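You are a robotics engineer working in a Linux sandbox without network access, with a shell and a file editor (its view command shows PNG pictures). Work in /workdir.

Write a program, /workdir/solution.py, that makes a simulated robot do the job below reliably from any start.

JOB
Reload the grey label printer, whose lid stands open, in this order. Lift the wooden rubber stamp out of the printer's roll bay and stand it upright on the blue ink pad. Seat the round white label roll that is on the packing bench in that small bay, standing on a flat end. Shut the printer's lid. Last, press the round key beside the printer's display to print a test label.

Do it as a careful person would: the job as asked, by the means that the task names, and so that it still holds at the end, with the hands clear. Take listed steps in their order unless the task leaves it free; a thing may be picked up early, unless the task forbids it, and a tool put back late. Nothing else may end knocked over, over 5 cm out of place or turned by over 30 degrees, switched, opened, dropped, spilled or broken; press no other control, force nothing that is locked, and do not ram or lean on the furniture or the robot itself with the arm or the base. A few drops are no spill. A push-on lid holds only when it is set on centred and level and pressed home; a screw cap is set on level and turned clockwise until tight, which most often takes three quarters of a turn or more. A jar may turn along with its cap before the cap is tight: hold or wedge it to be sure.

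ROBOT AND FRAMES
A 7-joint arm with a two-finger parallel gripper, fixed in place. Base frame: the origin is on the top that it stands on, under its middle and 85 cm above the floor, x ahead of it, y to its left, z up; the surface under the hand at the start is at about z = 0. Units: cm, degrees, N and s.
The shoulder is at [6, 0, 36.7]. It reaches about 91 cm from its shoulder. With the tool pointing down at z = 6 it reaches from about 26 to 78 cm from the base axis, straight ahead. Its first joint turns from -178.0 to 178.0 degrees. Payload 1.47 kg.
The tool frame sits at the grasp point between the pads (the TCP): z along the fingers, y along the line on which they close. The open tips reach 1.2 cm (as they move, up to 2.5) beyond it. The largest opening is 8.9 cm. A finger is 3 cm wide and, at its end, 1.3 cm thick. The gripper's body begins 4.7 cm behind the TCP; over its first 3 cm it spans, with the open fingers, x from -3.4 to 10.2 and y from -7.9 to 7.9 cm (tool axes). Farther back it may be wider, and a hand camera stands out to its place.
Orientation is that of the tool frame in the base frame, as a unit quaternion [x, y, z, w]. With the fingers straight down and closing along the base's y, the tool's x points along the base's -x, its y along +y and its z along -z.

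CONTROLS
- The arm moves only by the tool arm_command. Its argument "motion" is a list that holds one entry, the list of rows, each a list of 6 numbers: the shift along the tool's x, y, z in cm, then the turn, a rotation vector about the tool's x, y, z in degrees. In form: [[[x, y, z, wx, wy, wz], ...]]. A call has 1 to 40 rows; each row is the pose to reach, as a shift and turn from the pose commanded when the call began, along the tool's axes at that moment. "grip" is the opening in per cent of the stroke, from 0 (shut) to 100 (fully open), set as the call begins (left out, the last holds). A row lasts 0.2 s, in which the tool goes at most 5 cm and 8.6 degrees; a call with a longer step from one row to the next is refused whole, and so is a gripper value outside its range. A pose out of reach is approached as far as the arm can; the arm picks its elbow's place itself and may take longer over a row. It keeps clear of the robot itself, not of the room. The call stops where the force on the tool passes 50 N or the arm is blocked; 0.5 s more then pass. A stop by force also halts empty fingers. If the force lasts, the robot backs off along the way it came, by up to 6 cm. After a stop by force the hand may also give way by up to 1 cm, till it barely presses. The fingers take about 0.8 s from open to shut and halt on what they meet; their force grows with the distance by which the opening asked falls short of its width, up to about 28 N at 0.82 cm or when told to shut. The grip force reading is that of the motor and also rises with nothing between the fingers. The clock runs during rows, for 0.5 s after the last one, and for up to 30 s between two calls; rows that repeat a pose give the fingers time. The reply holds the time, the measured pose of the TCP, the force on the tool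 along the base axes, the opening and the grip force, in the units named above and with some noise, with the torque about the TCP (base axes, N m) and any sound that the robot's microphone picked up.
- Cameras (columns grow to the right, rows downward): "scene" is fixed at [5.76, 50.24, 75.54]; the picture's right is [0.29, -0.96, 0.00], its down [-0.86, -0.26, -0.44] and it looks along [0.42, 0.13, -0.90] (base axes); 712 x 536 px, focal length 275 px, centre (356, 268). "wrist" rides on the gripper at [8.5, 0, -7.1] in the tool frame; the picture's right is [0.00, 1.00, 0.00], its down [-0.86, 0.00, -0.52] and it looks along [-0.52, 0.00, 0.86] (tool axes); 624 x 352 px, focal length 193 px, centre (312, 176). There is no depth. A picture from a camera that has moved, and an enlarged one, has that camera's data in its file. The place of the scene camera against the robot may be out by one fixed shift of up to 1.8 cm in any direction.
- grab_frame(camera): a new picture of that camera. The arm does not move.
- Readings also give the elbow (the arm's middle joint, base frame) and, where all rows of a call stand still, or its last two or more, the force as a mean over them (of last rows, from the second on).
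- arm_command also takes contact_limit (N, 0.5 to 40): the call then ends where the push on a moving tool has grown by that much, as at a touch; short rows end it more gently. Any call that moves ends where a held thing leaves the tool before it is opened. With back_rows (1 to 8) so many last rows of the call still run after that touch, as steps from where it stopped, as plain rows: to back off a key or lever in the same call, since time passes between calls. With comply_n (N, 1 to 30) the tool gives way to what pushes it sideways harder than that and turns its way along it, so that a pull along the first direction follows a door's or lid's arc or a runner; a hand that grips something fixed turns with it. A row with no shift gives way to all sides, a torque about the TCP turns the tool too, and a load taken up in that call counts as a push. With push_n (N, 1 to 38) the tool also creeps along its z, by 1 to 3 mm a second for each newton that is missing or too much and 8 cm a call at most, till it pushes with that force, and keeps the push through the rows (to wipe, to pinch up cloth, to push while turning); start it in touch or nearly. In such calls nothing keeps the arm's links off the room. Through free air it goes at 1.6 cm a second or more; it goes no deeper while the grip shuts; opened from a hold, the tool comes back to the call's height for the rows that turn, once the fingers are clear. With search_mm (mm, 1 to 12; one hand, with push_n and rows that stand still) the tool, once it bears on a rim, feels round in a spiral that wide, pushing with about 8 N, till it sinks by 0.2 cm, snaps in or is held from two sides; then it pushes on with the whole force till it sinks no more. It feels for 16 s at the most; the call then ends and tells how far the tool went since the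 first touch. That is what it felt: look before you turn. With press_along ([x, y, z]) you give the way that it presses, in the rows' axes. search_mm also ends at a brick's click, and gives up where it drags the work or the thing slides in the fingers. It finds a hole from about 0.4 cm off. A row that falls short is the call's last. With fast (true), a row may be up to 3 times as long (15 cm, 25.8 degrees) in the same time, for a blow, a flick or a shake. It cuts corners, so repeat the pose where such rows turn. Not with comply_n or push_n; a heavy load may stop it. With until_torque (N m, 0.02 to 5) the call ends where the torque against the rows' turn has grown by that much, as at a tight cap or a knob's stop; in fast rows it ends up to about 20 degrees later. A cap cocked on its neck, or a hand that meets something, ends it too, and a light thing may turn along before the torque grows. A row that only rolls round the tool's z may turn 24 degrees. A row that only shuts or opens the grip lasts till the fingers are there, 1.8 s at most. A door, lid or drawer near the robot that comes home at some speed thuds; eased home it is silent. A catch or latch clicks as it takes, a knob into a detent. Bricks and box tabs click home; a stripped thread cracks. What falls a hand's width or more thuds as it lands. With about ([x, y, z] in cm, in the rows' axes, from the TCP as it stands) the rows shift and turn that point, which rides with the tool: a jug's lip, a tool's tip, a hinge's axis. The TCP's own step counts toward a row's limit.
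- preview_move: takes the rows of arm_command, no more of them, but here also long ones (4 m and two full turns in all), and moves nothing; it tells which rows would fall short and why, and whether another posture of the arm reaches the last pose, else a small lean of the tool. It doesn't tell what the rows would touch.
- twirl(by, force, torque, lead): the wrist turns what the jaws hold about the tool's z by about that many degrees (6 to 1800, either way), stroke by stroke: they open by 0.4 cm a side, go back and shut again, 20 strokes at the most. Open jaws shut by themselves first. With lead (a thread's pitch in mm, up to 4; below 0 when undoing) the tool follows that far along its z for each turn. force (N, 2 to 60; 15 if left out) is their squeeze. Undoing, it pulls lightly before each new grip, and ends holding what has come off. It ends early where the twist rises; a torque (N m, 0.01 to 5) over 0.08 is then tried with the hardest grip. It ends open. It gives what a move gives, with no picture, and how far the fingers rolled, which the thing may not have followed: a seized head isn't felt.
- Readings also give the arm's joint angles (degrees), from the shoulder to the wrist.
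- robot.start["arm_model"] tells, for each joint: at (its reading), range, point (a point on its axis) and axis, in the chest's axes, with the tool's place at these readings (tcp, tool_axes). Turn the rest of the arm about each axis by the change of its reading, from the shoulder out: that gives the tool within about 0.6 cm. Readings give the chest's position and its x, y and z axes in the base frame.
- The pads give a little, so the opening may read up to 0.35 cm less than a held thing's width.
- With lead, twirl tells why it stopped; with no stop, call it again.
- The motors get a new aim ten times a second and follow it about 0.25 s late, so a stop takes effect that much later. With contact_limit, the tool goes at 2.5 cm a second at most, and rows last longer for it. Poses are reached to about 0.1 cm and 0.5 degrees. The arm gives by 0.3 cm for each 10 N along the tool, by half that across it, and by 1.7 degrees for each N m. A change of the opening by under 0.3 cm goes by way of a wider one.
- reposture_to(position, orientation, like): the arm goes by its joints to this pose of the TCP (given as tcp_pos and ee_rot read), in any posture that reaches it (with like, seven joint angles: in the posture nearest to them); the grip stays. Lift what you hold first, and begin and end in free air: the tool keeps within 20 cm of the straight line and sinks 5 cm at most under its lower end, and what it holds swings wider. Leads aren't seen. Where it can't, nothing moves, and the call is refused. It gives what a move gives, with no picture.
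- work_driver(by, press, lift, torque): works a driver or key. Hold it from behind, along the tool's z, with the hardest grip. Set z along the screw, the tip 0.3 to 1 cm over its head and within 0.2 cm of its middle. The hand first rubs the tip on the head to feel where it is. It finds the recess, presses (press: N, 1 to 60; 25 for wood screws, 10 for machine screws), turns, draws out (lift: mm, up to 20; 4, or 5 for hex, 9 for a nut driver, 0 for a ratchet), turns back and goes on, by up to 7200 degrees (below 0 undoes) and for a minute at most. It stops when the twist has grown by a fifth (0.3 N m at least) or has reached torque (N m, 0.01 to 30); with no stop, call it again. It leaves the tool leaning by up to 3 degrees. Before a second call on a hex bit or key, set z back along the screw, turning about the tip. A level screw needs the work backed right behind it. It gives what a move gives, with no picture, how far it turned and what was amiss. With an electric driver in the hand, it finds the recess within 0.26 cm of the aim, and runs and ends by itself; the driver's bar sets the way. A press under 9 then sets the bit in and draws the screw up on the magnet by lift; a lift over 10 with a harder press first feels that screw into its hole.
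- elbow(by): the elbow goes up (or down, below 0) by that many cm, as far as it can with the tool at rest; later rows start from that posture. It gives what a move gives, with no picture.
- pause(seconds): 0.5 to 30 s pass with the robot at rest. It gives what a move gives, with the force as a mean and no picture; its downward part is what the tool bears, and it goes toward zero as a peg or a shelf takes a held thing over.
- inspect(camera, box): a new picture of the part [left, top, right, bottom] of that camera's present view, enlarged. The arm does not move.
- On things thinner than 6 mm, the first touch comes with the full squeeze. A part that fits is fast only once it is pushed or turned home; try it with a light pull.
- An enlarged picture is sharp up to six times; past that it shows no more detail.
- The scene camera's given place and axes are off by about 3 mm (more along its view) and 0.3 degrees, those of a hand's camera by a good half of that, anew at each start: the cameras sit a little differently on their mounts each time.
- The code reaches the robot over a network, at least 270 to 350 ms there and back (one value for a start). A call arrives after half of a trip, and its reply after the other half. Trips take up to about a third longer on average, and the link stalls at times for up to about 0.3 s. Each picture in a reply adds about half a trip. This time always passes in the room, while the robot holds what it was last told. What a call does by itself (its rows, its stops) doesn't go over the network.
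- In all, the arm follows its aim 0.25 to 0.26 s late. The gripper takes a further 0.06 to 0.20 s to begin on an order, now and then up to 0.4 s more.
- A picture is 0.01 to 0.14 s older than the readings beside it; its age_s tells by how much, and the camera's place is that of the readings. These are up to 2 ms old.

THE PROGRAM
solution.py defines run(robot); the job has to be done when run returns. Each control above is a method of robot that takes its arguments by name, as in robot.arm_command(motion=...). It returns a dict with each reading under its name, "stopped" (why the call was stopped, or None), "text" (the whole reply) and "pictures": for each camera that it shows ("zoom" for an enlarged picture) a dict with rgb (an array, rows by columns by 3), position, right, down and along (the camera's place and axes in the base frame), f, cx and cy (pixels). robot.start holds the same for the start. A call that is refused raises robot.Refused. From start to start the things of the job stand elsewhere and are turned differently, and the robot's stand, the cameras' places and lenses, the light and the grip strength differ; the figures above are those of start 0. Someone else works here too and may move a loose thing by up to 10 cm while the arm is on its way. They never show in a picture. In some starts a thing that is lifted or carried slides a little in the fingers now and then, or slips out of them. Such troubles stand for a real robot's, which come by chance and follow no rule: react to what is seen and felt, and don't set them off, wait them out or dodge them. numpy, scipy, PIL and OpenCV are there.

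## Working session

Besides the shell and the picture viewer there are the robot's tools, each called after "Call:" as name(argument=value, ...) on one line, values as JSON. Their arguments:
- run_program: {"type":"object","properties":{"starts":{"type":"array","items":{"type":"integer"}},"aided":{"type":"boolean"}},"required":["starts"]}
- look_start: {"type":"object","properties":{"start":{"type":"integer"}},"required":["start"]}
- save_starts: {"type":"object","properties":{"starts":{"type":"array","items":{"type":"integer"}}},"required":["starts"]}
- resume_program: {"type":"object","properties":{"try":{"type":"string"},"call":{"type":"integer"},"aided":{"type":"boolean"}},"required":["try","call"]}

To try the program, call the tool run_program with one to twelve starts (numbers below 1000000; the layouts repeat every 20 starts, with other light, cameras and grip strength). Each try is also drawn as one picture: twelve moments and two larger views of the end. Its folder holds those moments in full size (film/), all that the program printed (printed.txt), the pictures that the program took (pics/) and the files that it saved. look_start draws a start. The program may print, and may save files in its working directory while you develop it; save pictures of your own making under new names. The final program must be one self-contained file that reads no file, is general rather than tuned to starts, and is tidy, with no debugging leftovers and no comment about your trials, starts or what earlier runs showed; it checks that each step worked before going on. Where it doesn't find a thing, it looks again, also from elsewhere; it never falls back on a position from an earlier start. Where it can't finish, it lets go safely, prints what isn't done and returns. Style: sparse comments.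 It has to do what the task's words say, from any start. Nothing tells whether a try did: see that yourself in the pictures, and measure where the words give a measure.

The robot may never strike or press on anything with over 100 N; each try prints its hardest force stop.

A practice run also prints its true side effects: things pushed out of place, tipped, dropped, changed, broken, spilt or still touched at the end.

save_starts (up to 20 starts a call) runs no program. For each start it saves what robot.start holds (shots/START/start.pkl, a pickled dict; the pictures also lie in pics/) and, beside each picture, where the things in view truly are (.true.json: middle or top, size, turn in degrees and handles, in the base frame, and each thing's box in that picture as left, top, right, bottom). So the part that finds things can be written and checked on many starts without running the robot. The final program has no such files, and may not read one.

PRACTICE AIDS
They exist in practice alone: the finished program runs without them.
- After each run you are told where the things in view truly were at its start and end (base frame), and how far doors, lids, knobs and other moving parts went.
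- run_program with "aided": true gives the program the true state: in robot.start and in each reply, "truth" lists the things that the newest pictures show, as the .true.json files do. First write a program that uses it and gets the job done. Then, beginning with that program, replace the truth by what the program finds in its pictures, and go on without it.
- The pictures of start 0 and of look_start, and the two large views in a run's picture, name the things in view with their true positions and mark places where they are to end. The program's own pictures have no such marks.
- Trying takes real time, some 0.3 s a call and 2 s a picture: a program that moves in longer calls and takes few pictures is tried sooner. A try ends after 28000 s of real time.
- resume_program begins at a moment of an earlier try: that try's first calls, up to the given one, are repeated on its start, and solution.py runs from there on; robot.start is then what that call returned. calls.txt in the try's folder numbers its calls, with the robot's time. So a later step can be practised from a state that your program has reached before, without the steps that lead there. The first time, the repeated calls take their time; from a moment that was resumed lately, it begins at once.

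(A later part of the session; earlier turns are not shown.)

```bash
cd /workdir/dev && cat p_printer.py t_log.py t_drop.py lg.sh && cat ds.py | head -120; ls /workdir /workdir/runs | head -120; nproc
```

```text
LID_TAB = [(-2.3, -12.2), (-2.3, -13.9), (2.3, -13.9), (2.3, -12.2)]
FRONT_EDGES = np.vstack([
    outline([(-6.0, -12.4), (1.5, -12.4), (1.5, -10.0), (-6.0, -10.0)], DECK, 0.5), circle(1.0, KEY, 10),
    outline([(-7.4, -6.5), (-7.4, -14.1), (7.4, -14.1), (7.4, -6.5)], DECK - 0.1, 1.5, False)])
OPEN_EDGES = np.vstack([
    FRONT_EDGES, outline([(-6.6, 5.5), (-6.6, -5.85), (6.6, -5.85), (6.6, 5.5)], DECK, 1.0, False),
    outline([(-7.4, 6.0), (-7.4, -5.5)], DECK, 1.5, False), outline([(7.4, 6.0), (7.4, -5.5)], DECK, 1.5, False)])
SHUT_EDGES = np.vstack([FRONT_EDGES, outline(LID_TAB, 1.1, 0.7, False) + np.r_[HINGE, 0, 0, 0]])
ON_DISPLAY = grid(np.linspace(-5.2, 0.7, 5), (-11.9, -10.4), (DECK,))
BY_DISPLAY = grid(np.linspace(-5.2, 0.7, 5), (-13.2, -8.5), (DECK,))


def printer_score(views, width, edges=OPEN_EDGES):
    return lambda poses: (curve_match(views, poses, edges, width)
                          + 0.15 * contrast(views, poses, ON_DISPLAY, BY_DISPLAY, 0.4))


def fit_printer(views, guess, slack, edges=OPEN_EDGES):
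    """The printer's pose near a guess that is about slack cm off, and how well it fits."""
    for width in (0.6, 0.3, 0.1):
        if slack > width:
            guess, quality = refine(printer_score(views, width, edges), guess, (slack,) * 3 + (0, 0, 4 * slack))
            slack = width
    return guess, quality


def printer_guesses(view):
    """Poses of a printer round each orange spot of a stamp's size, with their scores."""
    guesses = []
    turns = np.array([spin('z', yaw) for yaw in range(0, 360, 6)])
    for pixel in orange_spots(view, 0.0):
        places = [shift(view.at_height(pixel, z + 4.5) + (x, y, -4.5))
                  for z, x, y in grid(np.arange(-10.5, 8, 3.5), (-1.5, 0, 1.5), (-1.5, 0, 1.5))]
        poses = (np.array(places)[:, None] @ turns).reshape(-1, 4, 4)
        scores = printer_score([view], 0.6)(poses)
        for _ in range(2):
            best = poses[scores.argmax()]
            guesses.append(fit_printer([view], best, 0.8))
            scores[turn_between(poses, best) < 30] = -1
    return guesses


def printer_near(view, printer, edges):
    """The best fit of the printer anywhere within 12 cm of where it was."""
    steps = grid(np.arange(-12, 12.1, 1.2), np.arange(-12, 12.1, 1.2), (0,), (0,), (0,), range(-36, 37, 6))
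    poses = nudged(printer, steps)
    return fit_printer([view], poses[printer_score([view], 0.6, edges)(poses).argmax()], 0.8, edges)


def lid_looks_shut(view, printer):
    """Whether the lid's teal tab lies on the printer's top."""
    teal = view.colour[..., 1] - view.colour[..., 0]
    tab = view.read(teal, apply(printer @ lid_frame(0), grid(np.linspace(-1.6, 1.6, 5), (-12.8, -13.3), (1.1,))))
    return np.median(tab) - np.median(view.read(teal, apply(printer, BY_DISPLAY))) > 0.12


def tray_shows_label(view, printer):
    paper = view.read(view.light, apply(printer, grid(np.linspace(-2.4, 2.4, 7), (-16.6, -17.4, -18.2), (4.5,))))
    tray = view.read(view.light, apply(printer, grid(np.linspace(-2.4, 2.4, 7), (-14.8,), (4.5,))))
    top = view.read(view.light, apply(printer, BY_DISPLAY))
    return np.percentile(paper, 70) - max(np.median(tray), np.median(top)) > 0.35


# ---- dev only ----
import pickle, time, traceback, re
np.set_printoptions(suppress=True, precision=2, linewidth=200)
class Spy:
    def __init__(s, robot):
        s.r=robot; s.start=robot.start; s.Refused=robot.Refused; s.t={}; s.f=open('dev.log','w'); s.pics=[]; s.job=None; s.note(robot.start); s.stack=[]; s.joints=[]; s.fault=globals().get('fault')
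    def log(s,*a):
        print(f"{s.job.arm.reading['clock']:6.1f}",*a,file=s.f,flush=True)
    def note(s,r):
        for t in r.get('truth') or []:
            k=t['name']+('*' if t['name']=='ink pad' and 'top' not in t else '')
            held=s.job and s.job.held and s.job.held.name in k
            if k in s.t and k in ('ink pad','label roll','print key','rubber stamp') and not held:
                c=lambda t:np.array(t.get('centre',t.get('top')))
                if np.linalg.norm(c(t)-c(s.t[k]))>0.6: s.log('MOVED',k,c(s.t[k]),'->',c(t),s.t[k].get('yaw'),t.get('yaw'),t.get('tilt'))
            s.t[k]=t
    def __getattr__(s,name):
        def call(**k):
            r=(s.fault(s,k) if s.fault and name=='arm_command' else None) or getattr(s.r,name)(**k); s.note(r)
            if 'joint angles' in r: s.joints.append((r['clock'],r['tcp_pos'],r['ee_rot'],r['joint angles'],r['gripper_width'],r['contact_force'],list(s.stack)))
            if name=='grab_frame': s.pics.append(dict(camera=k['camera'],position=np.array(r['pictures'][k['camera']]['position']),hand=s.job.arm.pose,width=s.job.arm.width,truth=dict(s.t),stack=list(s.stack),held=s.job.held and s.job.held.name,hold=s.job.hold,clock=s.job.arm.reading['clock'],printer=s.job.printer,lid=s.job.lid,mount=np.median(s.job.mounts or [np.zeros(3)],0)))
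            if r.get('heard') or (r.get('stopped') and 'as much' not in r['stopped']): s.log('  EVENT',r['clock'],r.get('heard'),(r.get('stopped') or '')[:110],s.rel(r['tcp_pos']),'w',r['gripper_width'])
            if name=='preview_move' and str(r.get('would fall short','')).startswith('row'): s.log('  PREVIEW',re.sub(r'^row [0-9, ]*','',str(r['would fall short']))[:110])
            return r
        return call
    def rel(s,p):
        return np.round(p if s.job.printer is None else apply(inv(s.job.printer),p),1)
    def true_pose(s,thing):
        t=s.t.get({'stamp':'rubber stamp','roll':'label roll'}.get(thing.name,thing.name))
        return t
    def off(s,thing,pose):
        t=s.true_pose(thing)
        if pose is None: return 'None'
        o=f'at {s.rel(thing.middle(pose))} slant {slant_of(pose):.0f}'
        if t is None: return o
        c=apply(pose,(0,0,{'stamp':3.9,'roll':3.2}.get(thing.name,0)))
        o+=f" err {c-t.get('centre',t.get('top'))} true tilt {t.get('tilt')}"
        if thing.name!='roll': o+=f" dyaw {wrap(yaw_of(pose)-t['yaw'],180):.0f}"
        return o
def spy_on(spy, job):
    def tell(T):
        if T is None: return '-'
        h,t,l=tool_angles(T); return f'{spy.rel(T[:3,3])} h{wrap(h-yaw_of(job.printer)):.0f} t{t:.0f} l{l:.0f} j{job.arm.wrist_roll(T):.0f} s{job.arm.spare_reach(T):.1f}'
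    def wrapit(name, say):
        f=getattr(job,name)
        def g(*a,**k):
            spy.stack.append(name); t=time.process_time()
            try: r=f(*a,**k)
            except Exception as e:
                if len(spy.stack)==1 or not getattr(e,'told',0): spy.log('!!',name,type(e).__name__,e); e.told=1
                raise
            finally: spy.stack.pop()
            spy.log(name,say(r,*a),f'({time.process_time()-t:.1f}s)'); return r
        setattr(job,name,g)
    def pr(*a):
        t=spy.t.get('print key')
        return f"{job.printer[:3,3]} yaw {yaw_of(job.printer):.1f} "+(f"key err {job.printer[:3,:3].T@(apply(job.printer,KEY)-t['handles'][0])}" if t else '')
    wrapit('find_printer',pr); wrapit('check_printer',pr)
    wrapit('locate',lambda r,t:f'{t.name} {spy.off(t,t.pose)} q{t.q:.2f}')
    wrapit('track',lambda r,t,v:f'{t.name} moved {r and round(r,2)} {spy.off(t,t.pose)} q{t.q:.2f}')
    wrapit('measure_hold',lambda r,v:f'{r} {spy.off(job.held,job.arm.pose@job.hold)} w{job.arm.width}')
    wrapit('choose_grasp',lambda r,t:f'{tell(r)} rest {job.rest and spy.rel(job.rest[0][0,:3,3])}')
    wrapit('choose_placement',lambda r,t:f'{tell(r)} rest {job.rest is not None}')
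    wrapit('pick_up',lambda r,t:f'w{job.arm.width}'); wrapit('put_down',lambda r,t:''); wrapit('press',lambda r,*a:r); wrapit('shut_lid',lambda r:r); wrapit('press_key',lambda r:r)
    for th in (job.pad,job.stamp,job.roll):
        def mk(th,f):
            def g(*a,**k):
                r=f(*a,**k); th.q=r[1]; return r
            return g
        th.q=0; th.adjust=mk(th,th.adjust)
def run(robot):
    spy=Spy(robot); job=Job(spy); spy.job=job; spy_on(spy,job)
    try: (globals().get('dev_main') or Job.run)(job)
    except Exception: print(traceback.format_exc()[-700:]); spy.log(traceback.format_exc())
    spy.log('END'); pickle.dump(spy.pics,open('pics.pkl','wb')); pickle.dump(spy.joints,open('joints.pkl','wb'))
DROPS={'stamp':2,'roll':2}
_f={'rng':None,'left':None}
def fault(s,k):
    job=s.job; h=job.held
    if _f['rng'] is None: _f['rng']=np.random.default_rng(int(abs(s.start['ft_torque'][0])*1e3+abs(s.start['contact_force'][0])*1e4+s.start['tcp_pos'][0]*10+s.start['pictures']['wrist']['rgb'][:20].sum()))
    rng=_f['rng']
    if h is None or not DROPS[h.name] or job.arm.width<1: _f['left']=None; return
    if 'contact_limit' in k or 'grip' in k: return
    rows=k['motion'][0]
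    if _f['left'] is None: _f['left']=int(rng.integers(4,30))
    if _f['left']>=len(rows): _f['left']-=len(rows); return
    n=max(1,_f['left']); DROPS[h.name]-=1; _f['left']=None
    a=np.array(rows); w=job.arm.width
    s.r.arm_command(motion=[rows[:n]])
    d=(a[min(n,len(a)-1)]-a[n-1]); d[:3]*=.8
    r=s.r.arm_command(motion=[[(d*i*.8).tolist() for i in (1,2,3)]],grip=float(min(100,100*(w+.9)/8.9)))
    s.log('  EVENT injected drop',h.name,s.rel(r['tcp_pos']))
    up=(Rotation.from_quat(r['ee_rot']).as_matrix()[2]*3).tolist()
    s.r.arm_command(motion=[[up+[0,0,0]]])
    r=dict(s.r.arm_command(motion=[[[0]*6]],grip=0)); r['stopped']='the held thing left the tool'
    return r
#!/bin/bash
# brief view of a run's logs: only the unusual lines
for d in /workdir/runs/$1_start*; do echo "== $(basename $d) $(tail -1 $d/dev.log)"; grep -E '!!|MOVED|EVENT|PREVIEW|Trace|Error|measure_hold False' $d/dev.log | grep -v -E 'EVENT [0-9.]+ click' | cut -c1-170 | head -${2:-12}; done
"""dev helpers: load the program's parts and the saved pictures"""
import json,glob,pickle,os,re,sys,time
from PIL import Image
PARTS=['p_head','p_view','p_printer','p_things','p_arm','p_plan','p_job']
for _p in PARTS:
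    if os.path.exists(f'/workdir/dev/{_p}.py'): exec(compile(open(f'/workdir/dev/{_p}.py').read(),_p,'exec'))
np.set_printoptions(suppress=True,precision=2,linewidth=200)
def pic(path):
    c=json.load(open(path.replace('.png','.json'))); c['rgb']=np.array(Image.open(path).convert('RGB')); return c
def hand_of(c):
    y=np.array(c['right']); a=np.radians(31.1); z=np.array(c['along'])*np.cos(a)-np.array(c['down'])*np.sin(a)
    T=np.eye(4); T[:3,:3]=np.stack([np.cross(y,z),y,z],1); T[:3,3]=np.array(c['position'])-T[:3,:3]@CAMERA; return T
def view(path,width=8.9):
    c=pic(path)
    return View(c,hand_of(c),width) if 'wrist' in path else View(c)
def truth0(n):
    t={}
    for cam in ('wrist','scene'):
        for x in json.load(open(f'/workdir/shots/{n%20}/pics/000_{cam}.true.json'))['things']: t[x['name']+('*' if x['name']=='ink pad' and 'top' not in x else '')]=x
    return t
def printer0(n):
    t=truth0(n); s=t['rubber stamp']; k=np.array(t['print key']['centre']); c=np.array(s['centre'])
    yaw=wrap(np.degrees(np.arctan2(*(k-c)[1::-1]))-np.degrees(np.arctan2(KEY[1],KEY[0])))
    yaw=round(yaw/45)*45
    p=np.array(t['printer lid']['pivot']); o=(p-flat((0,0,0),yaw)[:3,:3]@HINGE+k-flat((0,0,0),yaw)[:3,:3]@(KEY-[0,0,.2])+c-[0,0,5.1])/3
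    return flat(o,yaw)
def err(T,R):
    return np.r_[apply(inv(R),T[:3,3]),wrap(yaw_of(T)-yaw_of(R))]
def draw(v,sets,box=None,sc=3):
    im=cv2.resize(v.rgb.astype(np.uint8),None,fx=sc,fy=sc,interpolation=cv2.INTER_CUBIC)
    for pts,col in sets:
        for p in (v.project(pts)+0.5)*sc: cv2.circle(im,(int(p[0]),int(p[1])),1,col,-1)
    if box is not None:
        c,r=box; r=int(r*v.pixels_per_cm(c)*sc); p=(v.project(c)*sc)
        im=cv2.getRectSubPix(im,(2*r,2*r),(float(p[0]),float(p[1]))); im=cv2.resize(im,(360,360),interpolation=cv2.INTER_AREA)
    return im
def sheet(ims,cols,out):
    h=max(i.shape[0] for i in ims); w=max(i.shape[1] for i in ims); M=np.zeros((h*-(-len(ims)//cols),w*cols,3),np.uint8)
    for k,i in enumerate(ims): M[k//cols*h:k//cols*h+i.shape[0],k%cols*w:k%cols*w+i.shape[1]]=i
    Image.fromarray(M).save(out)
def contour(v,T,gap,middle,r=8):
    s=v.pixels_per_cm(middle); c=v.project(middle); k=np.arange(-r*s,r*s,0.34); px=np.stack(np.meshgrid(k+c[0],k+c[1]),-1)
    rays=v.rays(px.reshape(-1,2)); g=gap(apply(inv(T),v.position)[None],rays@T[:3,:3])[0]
    return v.position+30*rays[np.abs(g)<0.17/s]
def roll_pts(T): return apply(T,np.vstack([ROLL_FACE,ROLL_CORE,circle(ROLL_RADIUS,(0,0,0),28)])[:,:3])
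def run_views(folder):
    """[(View, info)] of an aided/dev run"""
    infos=pickle.load(open(folder+'/pics.pkl','rb')); fs=[f for f in sorted(glob.glob(folder+'/pics/*.png')) if not os.path.basename(f).startswith('000')]
    assert len(fs)==len(infos),(len(fs),len(infos))
    for f,i in zip(fs,infos): i['file']=f
    return infos
def V(i,mount=None):
    c=pic(i['file']); return View(c,i['hand'],i['width'],i.get('mount',(0,0,0)) if mount is None else mount) if i['camera']=='wrist' else View(c)
def true_stamp(i):
    t=i['truth']['rubber stamp']; c=np.array(t['centre'])
    if t['tilt']<1: return flat(c-[0,0,3.9],t['yaw'])
    z=unit(np.array(t['handles'][0])-c); x=flat((0,0,0),t['yaw'])[:3,0]; y=unit(np.cross(z,x)); T=shift(c-3.9*z); T[:3,:3]=np.stack([np.cross(y,z),y,z],1); return T
def masks(v,m,mid,r=7):
    old=v.rgb; v.rgb=np.dstack([m[0],m[1]*.5,v.blue])*255; im=draw(v,[],(mid,r),3); v.rgb=old; return im
/workdir:
dev
pics
runs
shots
solution.py
start0

/workdir/runs:
002_start9
003_start7
004_start9
005_start9
006_start9
007_start0
007_start1
007_start10
007_start11
007_start12
007_start2
007_start3
007_start4
007_start5
007_start6
007_start7
007_start8
008_start19
009_start0
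009_start19
010_start1
010_start13
010_start18
010_start19
010_start3
010_start7
011_start22
011_start24
011_start25
011_start26
011_start28
011_start29
011_start30
011_start31
011_start32
011_start34
011_start35
011_start39
012_start40
012_start43
012_start47
012_start58
2
```

View /workdir/start0/pics/000_scene.png

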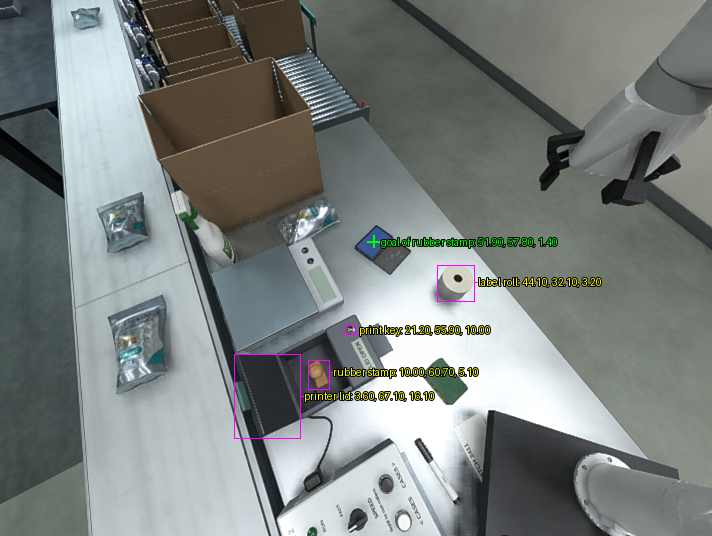

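```bash
cd /workdir/dev && grep -n -E -A3 "^\s+(holds|opening|widths|slant|slide) ?=" good_011.py | head -60; cat ../runs/011_start22/dev.log | cut -c1-170; for s in 40 43 47 58; do echo == $s; grep -E '!!|EVENT inj|locate|choose_grasp' ../runs/012_start$s/dev.log | cut -c1-150 | head -14; done
```

```text
510:    slant = 10.0
511-
512-    def middle(self, pose=None):
513-        return apply(self.pose if pose is None else pose, self.centre)
--
568:    opening = 5.5
569:    widths = (1.3, 3.6)
570:    slide = 0.0
571-    # Where the pads close, where that lies from the TCP, and what such a hold costs.
572:    holds = [((0, 0, KNOB), (x, 0, z), 0.5 * abs(x) + 0.25 * z) for x in (-0.8, 0, 0.8) for z in (0.3, 1.2)]
573-
574-    def gaps(self, eye, rays):
575-        block = box_gap(eye, rays, (0, 0, 1.2), (3.08, 1.58, 0.68))
--
640:    slant = 25.0
641:    opening = STROKE
642:    widths = (7.3, 8.65)
643:    slide = 3.0
644:    holds = [((0, 0, z), (0, 0, 0), cost) for z, cost in ((5.5, 0), (4.6, 0.3), (1.8, 0.3), (0.9, 0))]
645-
646-    def match(self, view, poses, width):
647-        eye = ((view.position - poses[:, None, :3, 3]) @ poses[:, :3, :3])[:, 0]
--
1276:        slide = thing.slide if slant_of(thing.pose) < 20 else 0.0
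1277-        arm.grip(thing.opening)
1278-        self.go(arm.within_reach(raised(backed(grasp, slide), 8), 0.3))
1279-        before, view = thing.middle(), self.look()
  14.3 find_printer [10.17 60.58 -0.09] yaw 45.0 key err [ 0.02 -0.19 -0.09] (3.4s)
  24.1 locate ink pad at [ 25.8 -39.6   1.4] slant 0 err [ 0.06 -0.06 -0.09] true tilt None dyaw 0 q0.95 (1.1s)
  38.1 locate stamp at [-0.   0.1  4.5] slant 0 err [-0.01 -0.06 -0.09] true tilt 0 dyaw -0 q1.38 (6.8s)
  38.1 check_printer [10.17 60.58 -0.09] yaw 45.0 key err [ 0.02 -0.19 -0.09] (0.1s)
  38.1 choose_grasp [-0.1 -0.   8.5] h40 t8 l0 j1 s15.0 rest None (0.4s)
  45.6 track stamp moved 0.06 at [-0.1  0.   4.5] slant 0 err [ 0.01 -0.12 -0.09] true tilt 0 dyaw 1 q1.44 (0.4s)
  45.6 track ink pad moved None at [ 25.8 -39.6   1.4] slant 0 err [ 0.06 -0.06 -0.09] true tilt None dyaw 0 q0.00 (0.0s)
  51.4 track stamp moved 0.03 at [-0.1  0.   4.5] slant 0 err [ 0.01 -0.16 -0.09] true tilt 0 dyaw -1 q1.33 (0.3s)
  55.5 pick_up w3.14 (1.6s)
  55.5 choose_placement [ 25.8 -39.6   8.7] h-46 t8 l-0 j47 s3.1 rest False (0.0s)
  63.3 measure_hold True at [ 26.  -40.   12.5] slant 4 err [ 0.12 -0.09 -0.15] true tilt 1 dyaw 1 w3.14 (0.2s)
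  63.3 track roll moved None at [  5.5 -32.7   3.6] slant 0 err [-0.13  0.34  0.27] true tilt 0 q0.20 (0.3s)
  63.3 track ink pad moved 0.15 at [ 25.9 -39.7   1.4] slant 0 err [ 0.2  -0.01 -0.09] true tilt None dyaw -1 q0.97 (0.1s)
  63.3 choose_placement [ 26.  -39.5   8.9] h-48 t4 l-0 j49 s1.7 rest False (0.0s)
  69.7 measure_hold True at [ 25.9 -39.5   4.7] slant 1 err [ 0.02 -0.08 -0.25] true tilt 3 dyaw 2 w3.14 (0.3s)
  75.0 put_down  (1.0s)
  82.4 locate stamp at [ 25.9 -39.6   4.7] slant 0 err [-0.01 -0.07 -0.09] true tilt 0 dyaw 0 q1.30 (4.8s)
  82.4 track ink pad moved 0.12 at [ 25.8 -39.6   1.4] slant 0 err [ 0.08 -0.05 -0.09] true tilt None dyaw -0 q0.91 (0.1s)
  93.8 locate roll at [  5.4 -33.2   3.2] slant 0 err [ 0.14 -0.04 -0.09] true tilt 0 q0.52 (1.8s)
  93.8 choose_grasp [  5.4 -33.2   5.5] h9 t-0 l0 j-1 s20.4 rest None (0.5s)
 100.5 track roll moved 0.03 at [  5.3 -33.2   3.2] slant 0 err [ 0.11 -0.06 -0.09] true tilt 0 q0.53 (0.2s)
 100.5 track ink pad moved None at [ 25.8 -39.6   1.4] slant 0 err [ 0.08 -0.05 -0.09] true tilt None dyaw -0 q0.00 (0.1s)
 100.5 track stamp moved None at [ 25.9 -39.6   4.7] slant 0 err [-0.01 -0.07 -0.09] true tilt 0 dyaw 0 q0.00 (0.4s)
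 106.8 track roll moved 0.09 at [  5.3 -33.2   3.2] slant 0 err [ 0.08 -0.15 -0.09] true tilt 0 q0.46 (0.3s)
 110.8 pick_up w8.31 (1.5s)
 110.8 choose_placement [ 0.1 -0.1  6.7] h-53 t0 l-0 j94 s11.5 rest False (0.0s)
 117.5 measure_hold True at [ 0.  -0.1 15.2] slant 1 err [ 0.   -0.08  0.03] true tilt 0 w8.31 (0.1s)
 117.5 check_printer [10.17 60.58 -0.09] yaw 45.0 key err [ 0.02 -0.19 -0.09] (0.0s)
 117.5 choose_placement [-0.   0.1  6.7] h-51 t1 l1 j92 s11.7 rest False (0.0s)
 126.0 measure_hold True at [0.  0.1 4.5] slant 1 err [-0.02 -0.02  0.01] true tilt 0 w8.31 (0.2s)
 131.2 put_down  (0.4s)
 138.5 locate roll at [0.2 0.1 4.4] slant 0 err [ 0.14 -0.07 -0.09] true tilt 0 q0.55 (1.3s)
 138.5 check_printer [10.17 60.58 -0.09] yaw 45.0 key err [ 0.02 -0.19 -0.09] (0.0s)
 142.0 check_printer [10.17 60.58 -0.09] yaw 45.0 key err [ 0.02 -0.19 -0.09] (0.0s)
 155.8   EVENT 158.5 click  [ 0.1 -1.5 20.4] w 0.0
 163.5 check_printer [10.17 60.58 -0.09] yaw 45.0 key err [ 0.02 -0.19 -0.09] (0.0s)
 173.5 press 0.3408244148601618 (0.0s)
 173.5 shut_lid True (0.9s)
 176.3 check_printer [10.17 60.58 -0.09] yaw 45.0 key err [ 0.02 -0.19 -0.09] (0.4s)
 180.5   EVENT 184.2 click stopped in row 14: the force on the tool changed by as much as was asked; the commanded pose now lies on the r [  4.5 -11.3  12.6] w 0.0
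 186.9 press -0.05917558513983501 (0.0s)
 189.3 press_key True (0.6s)
 189.3 END
== 40
  16.8 locate ink pad at [ 27.5 -31.7   1.4] slant 0 err [-0.02 -0.01 -0.09] true tilt None dyaw 0 q0.95 (1.4s)
  29.0 locate stamp at [ 0.  -0.   4.5] slant 0 err [-0.04 -0.05 -0.09] true tilt 0 dyaw 0 q1.37 (5.2s)
  29.0 choose_grasp [-0.1 -0.3  8.5] h60 t15 l0 j-20 s17.3 rest None (0.3s)
  53.2   EVENT injected drop stamp [ 27.2 -31.5  11.6]
  61.4 !! put_down Trouble the move was stopped: the held thing left the tool
  73.1 locate stamp at [ 26.9 -34.    4.7] slant 0 err [-0.03 -0.08 -0.09] true tilt 0 dyaw 0 q1.36 (3.7s)
  84.5 locate roll at [  3.8 -44.3   3.2] slant 0 err [ 0.01 -0.   -0.09] true tilt 0 q0.50 (1.5s)
  84.5 choose_grasp [  3.8 -44.3   5.5] h-7 t-0 l0 j2 s22.1 rest None (0.4s)
 101.8   EVENT injected drop roll [ -1.4 -20.9  17.6]
 110.5 !! put_down Trouble the move was stopped: the held thing left the tool
 238.7 !! locate GiveUp the roll was not found
== 43
  22.6 locate ink pad at [ 22.6 -35.2   1.4] slant 0 err [-0.05 -0.    0.01] true tilt None dyaw 0 q0.97 (1.3s)
  39.3 locate stamp at [0.  0.1 4.5] slant 0 err [0.03 0.01 0.01] true tilt 0 dyaw 1 q1.44 (6.5s)
  39.3 choose_grasp [0.  0.1 7.6] h-69 t-0 l0 j115 s8.8 rest None (0.2s)
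  64.6   EVENT injected drop stamp [  2.9 -22.2  18.5]
  72.3 !! put_down Trouble the move was stopped: the held thing left the tool
  86.0 locate stamp at [ -4.4 -27.5   2.7] slant 74 err [0.18 0.12 0.3 ] true tilt 108 dyaw -9 q1.32 (3.4s)
  86.0 choose_grasp [ -6.1 -29.7   3.1] h53 t-0 l0 j-31 s17.3 rest [ 10.9 -43.5   3.5] (2.0s)
  96.7 !! pick_up Trouble the stamp is no longer where it was
 111.5 locate stamp at [ -4.5 -27.6   2.7] slant 74 err [0.08 0.09 0.31] true tilt 108 dyaw 8 q1.25 (3.8s)
 111.5 choose_grasp [ -6.1 -29.8   3.1] h55 t-0 l0 j-32 s17.2 rest [ 10.8 -43.4   3.6] (1.9s)
 123.6 !! pick_up Trouble the stamp is no longer where it was
 138.8 locate stamp at [ -4.5 -27.6   2.7] slant 75 err [0.07 0.06 0.34] true tilt 108 dyaw 10 q1.25 (4.6s)
 138.8 choose_grasp [ -6.1 -29.8   3.1] h55 t-0 l0 j-33 s17.2 rest [ 10.8 -43.4   3.6] (2.2s)
 152.0 !! pick_up Trouble the stamp is no longer where it was
== 47
  17.0 locate ink pad at [ 20.9 -30.7   1.4] slant 0 err [0.01 0.   0.  ] true tilt None dyaw 0 q0.95 (1.5s)
  28.0 locate stamp at [0.  0.1 4.5] slant 0 err [-0.03 -0.02  0.  ] true tilt 0 dyaw 1 q1.45 (4.1s)
  28.0 choose_grasp [ 0.6 -0.1  8.4] h161 t30 l-0 j155 s14.5 rest None (1.5s)
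  52.5   EVENT injected drop stamp [ 0.5 -0.1 27.4]
  59.7 !! put_down Trouble the move was stopped: the held thing left the tool
  85.4 locate stamp at [-0.  -2.1  4.1] slant 65 err [-0.02  0.02  0.11] true tilt 62 dyaw -0 q1.33 (3.9s)
  85.4 !! choose_grasp Trouble no hold on the stamp can be reached
  85.4 !! pick_up Trouble no hold on the stamp can be reached
 105.0 locate stamp at [-0.1 -2.1  4. ] slant 67 err [-0.03 -0.03  0.  ] true tilt 62 dyaw -0 q1.33 (4.9s)
 105.0 !! choose_grasp Trouble no hold on the stamp can be reached
 105.0 !! pick_up Trouble no hold on the stamp can be reached
 125.5 locate stamp at [-0.  -2.1  4.1] slant 65 err [0.   0.01 0.14] true tilt 62 dyaw -1 q1.33 (5.8s)
 125.5 !! choose_grasp Trouble no hold on the stamp can be reached
 125.5 !! pick_up Trouble no hold on the stamp can be reached
== 58
  21.7 locate ink pad at [ 41.8 -38.5   1.4] slant 0 err [-0.18  0.06  0.08] true tilt None dyaw -0 q0.96 (1.4s)
  39.3 locate stamp at [0.  0.1 4.5] slant 0 err [-0.03 -0.06  0.08] true tilt 0 dyaw -0 q1.44 (5.9s)
  39.3 choose_grasp [ 0.2 -0.5  8.4] h109 t30 l0 j-70 s18.0 rest None (1.9s)
  63.4   EVENT injected drop stamp [ 29.  -30.7  19.3]
  68.9 !! put_down Trouble the move was stopped: the held thing left the tool
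  85.0 locate stamp at [ 18.9 -17.5   2.7] slant 77 err [-0.22  0.06  0.48] true tilt 108 dyaw 3 q1.27 (4.5s)
  85.0 choose_grasp [ 21.5 -18.4   3.3] h-18 t-0 l0 j39 s5.4 rest [  8.9 -30.    3.5] (1.6s)
 100.5 !! pick_up Trouble the hand touched something on its way to the stamp
 112.0 locate stamp at [ 18.9 -17.4   2.6] slant 75 err [-0.12  0.16  0.34] true tilt 108 dyaw -1 q1.17 (3.1s)
 112.0 choose_grasp [ 21.5 -18.3   3.1] h160 t-0 l0 j-140 s5.4 rest [  9.  -32.9   3.5] (1.9s)
 125.8 !! pick_up Trouble the stamp is no longer where it was
 139.2 locate stamp at [ 19.  -17.4   2.8] slant 80 err [-0.05 -0.03  0.59] true tilt 108 dyaw -3 q1.15 (4.1s)
 139.2 choose_grasp [ 21.7 -18.4   3.5] h159 t-0 l0 j-139 s5.3 rest [  9.  -32.8   3.4] (2.1s)
 149.8 !! pick_up Trouble the stamp is no longer where it was
```

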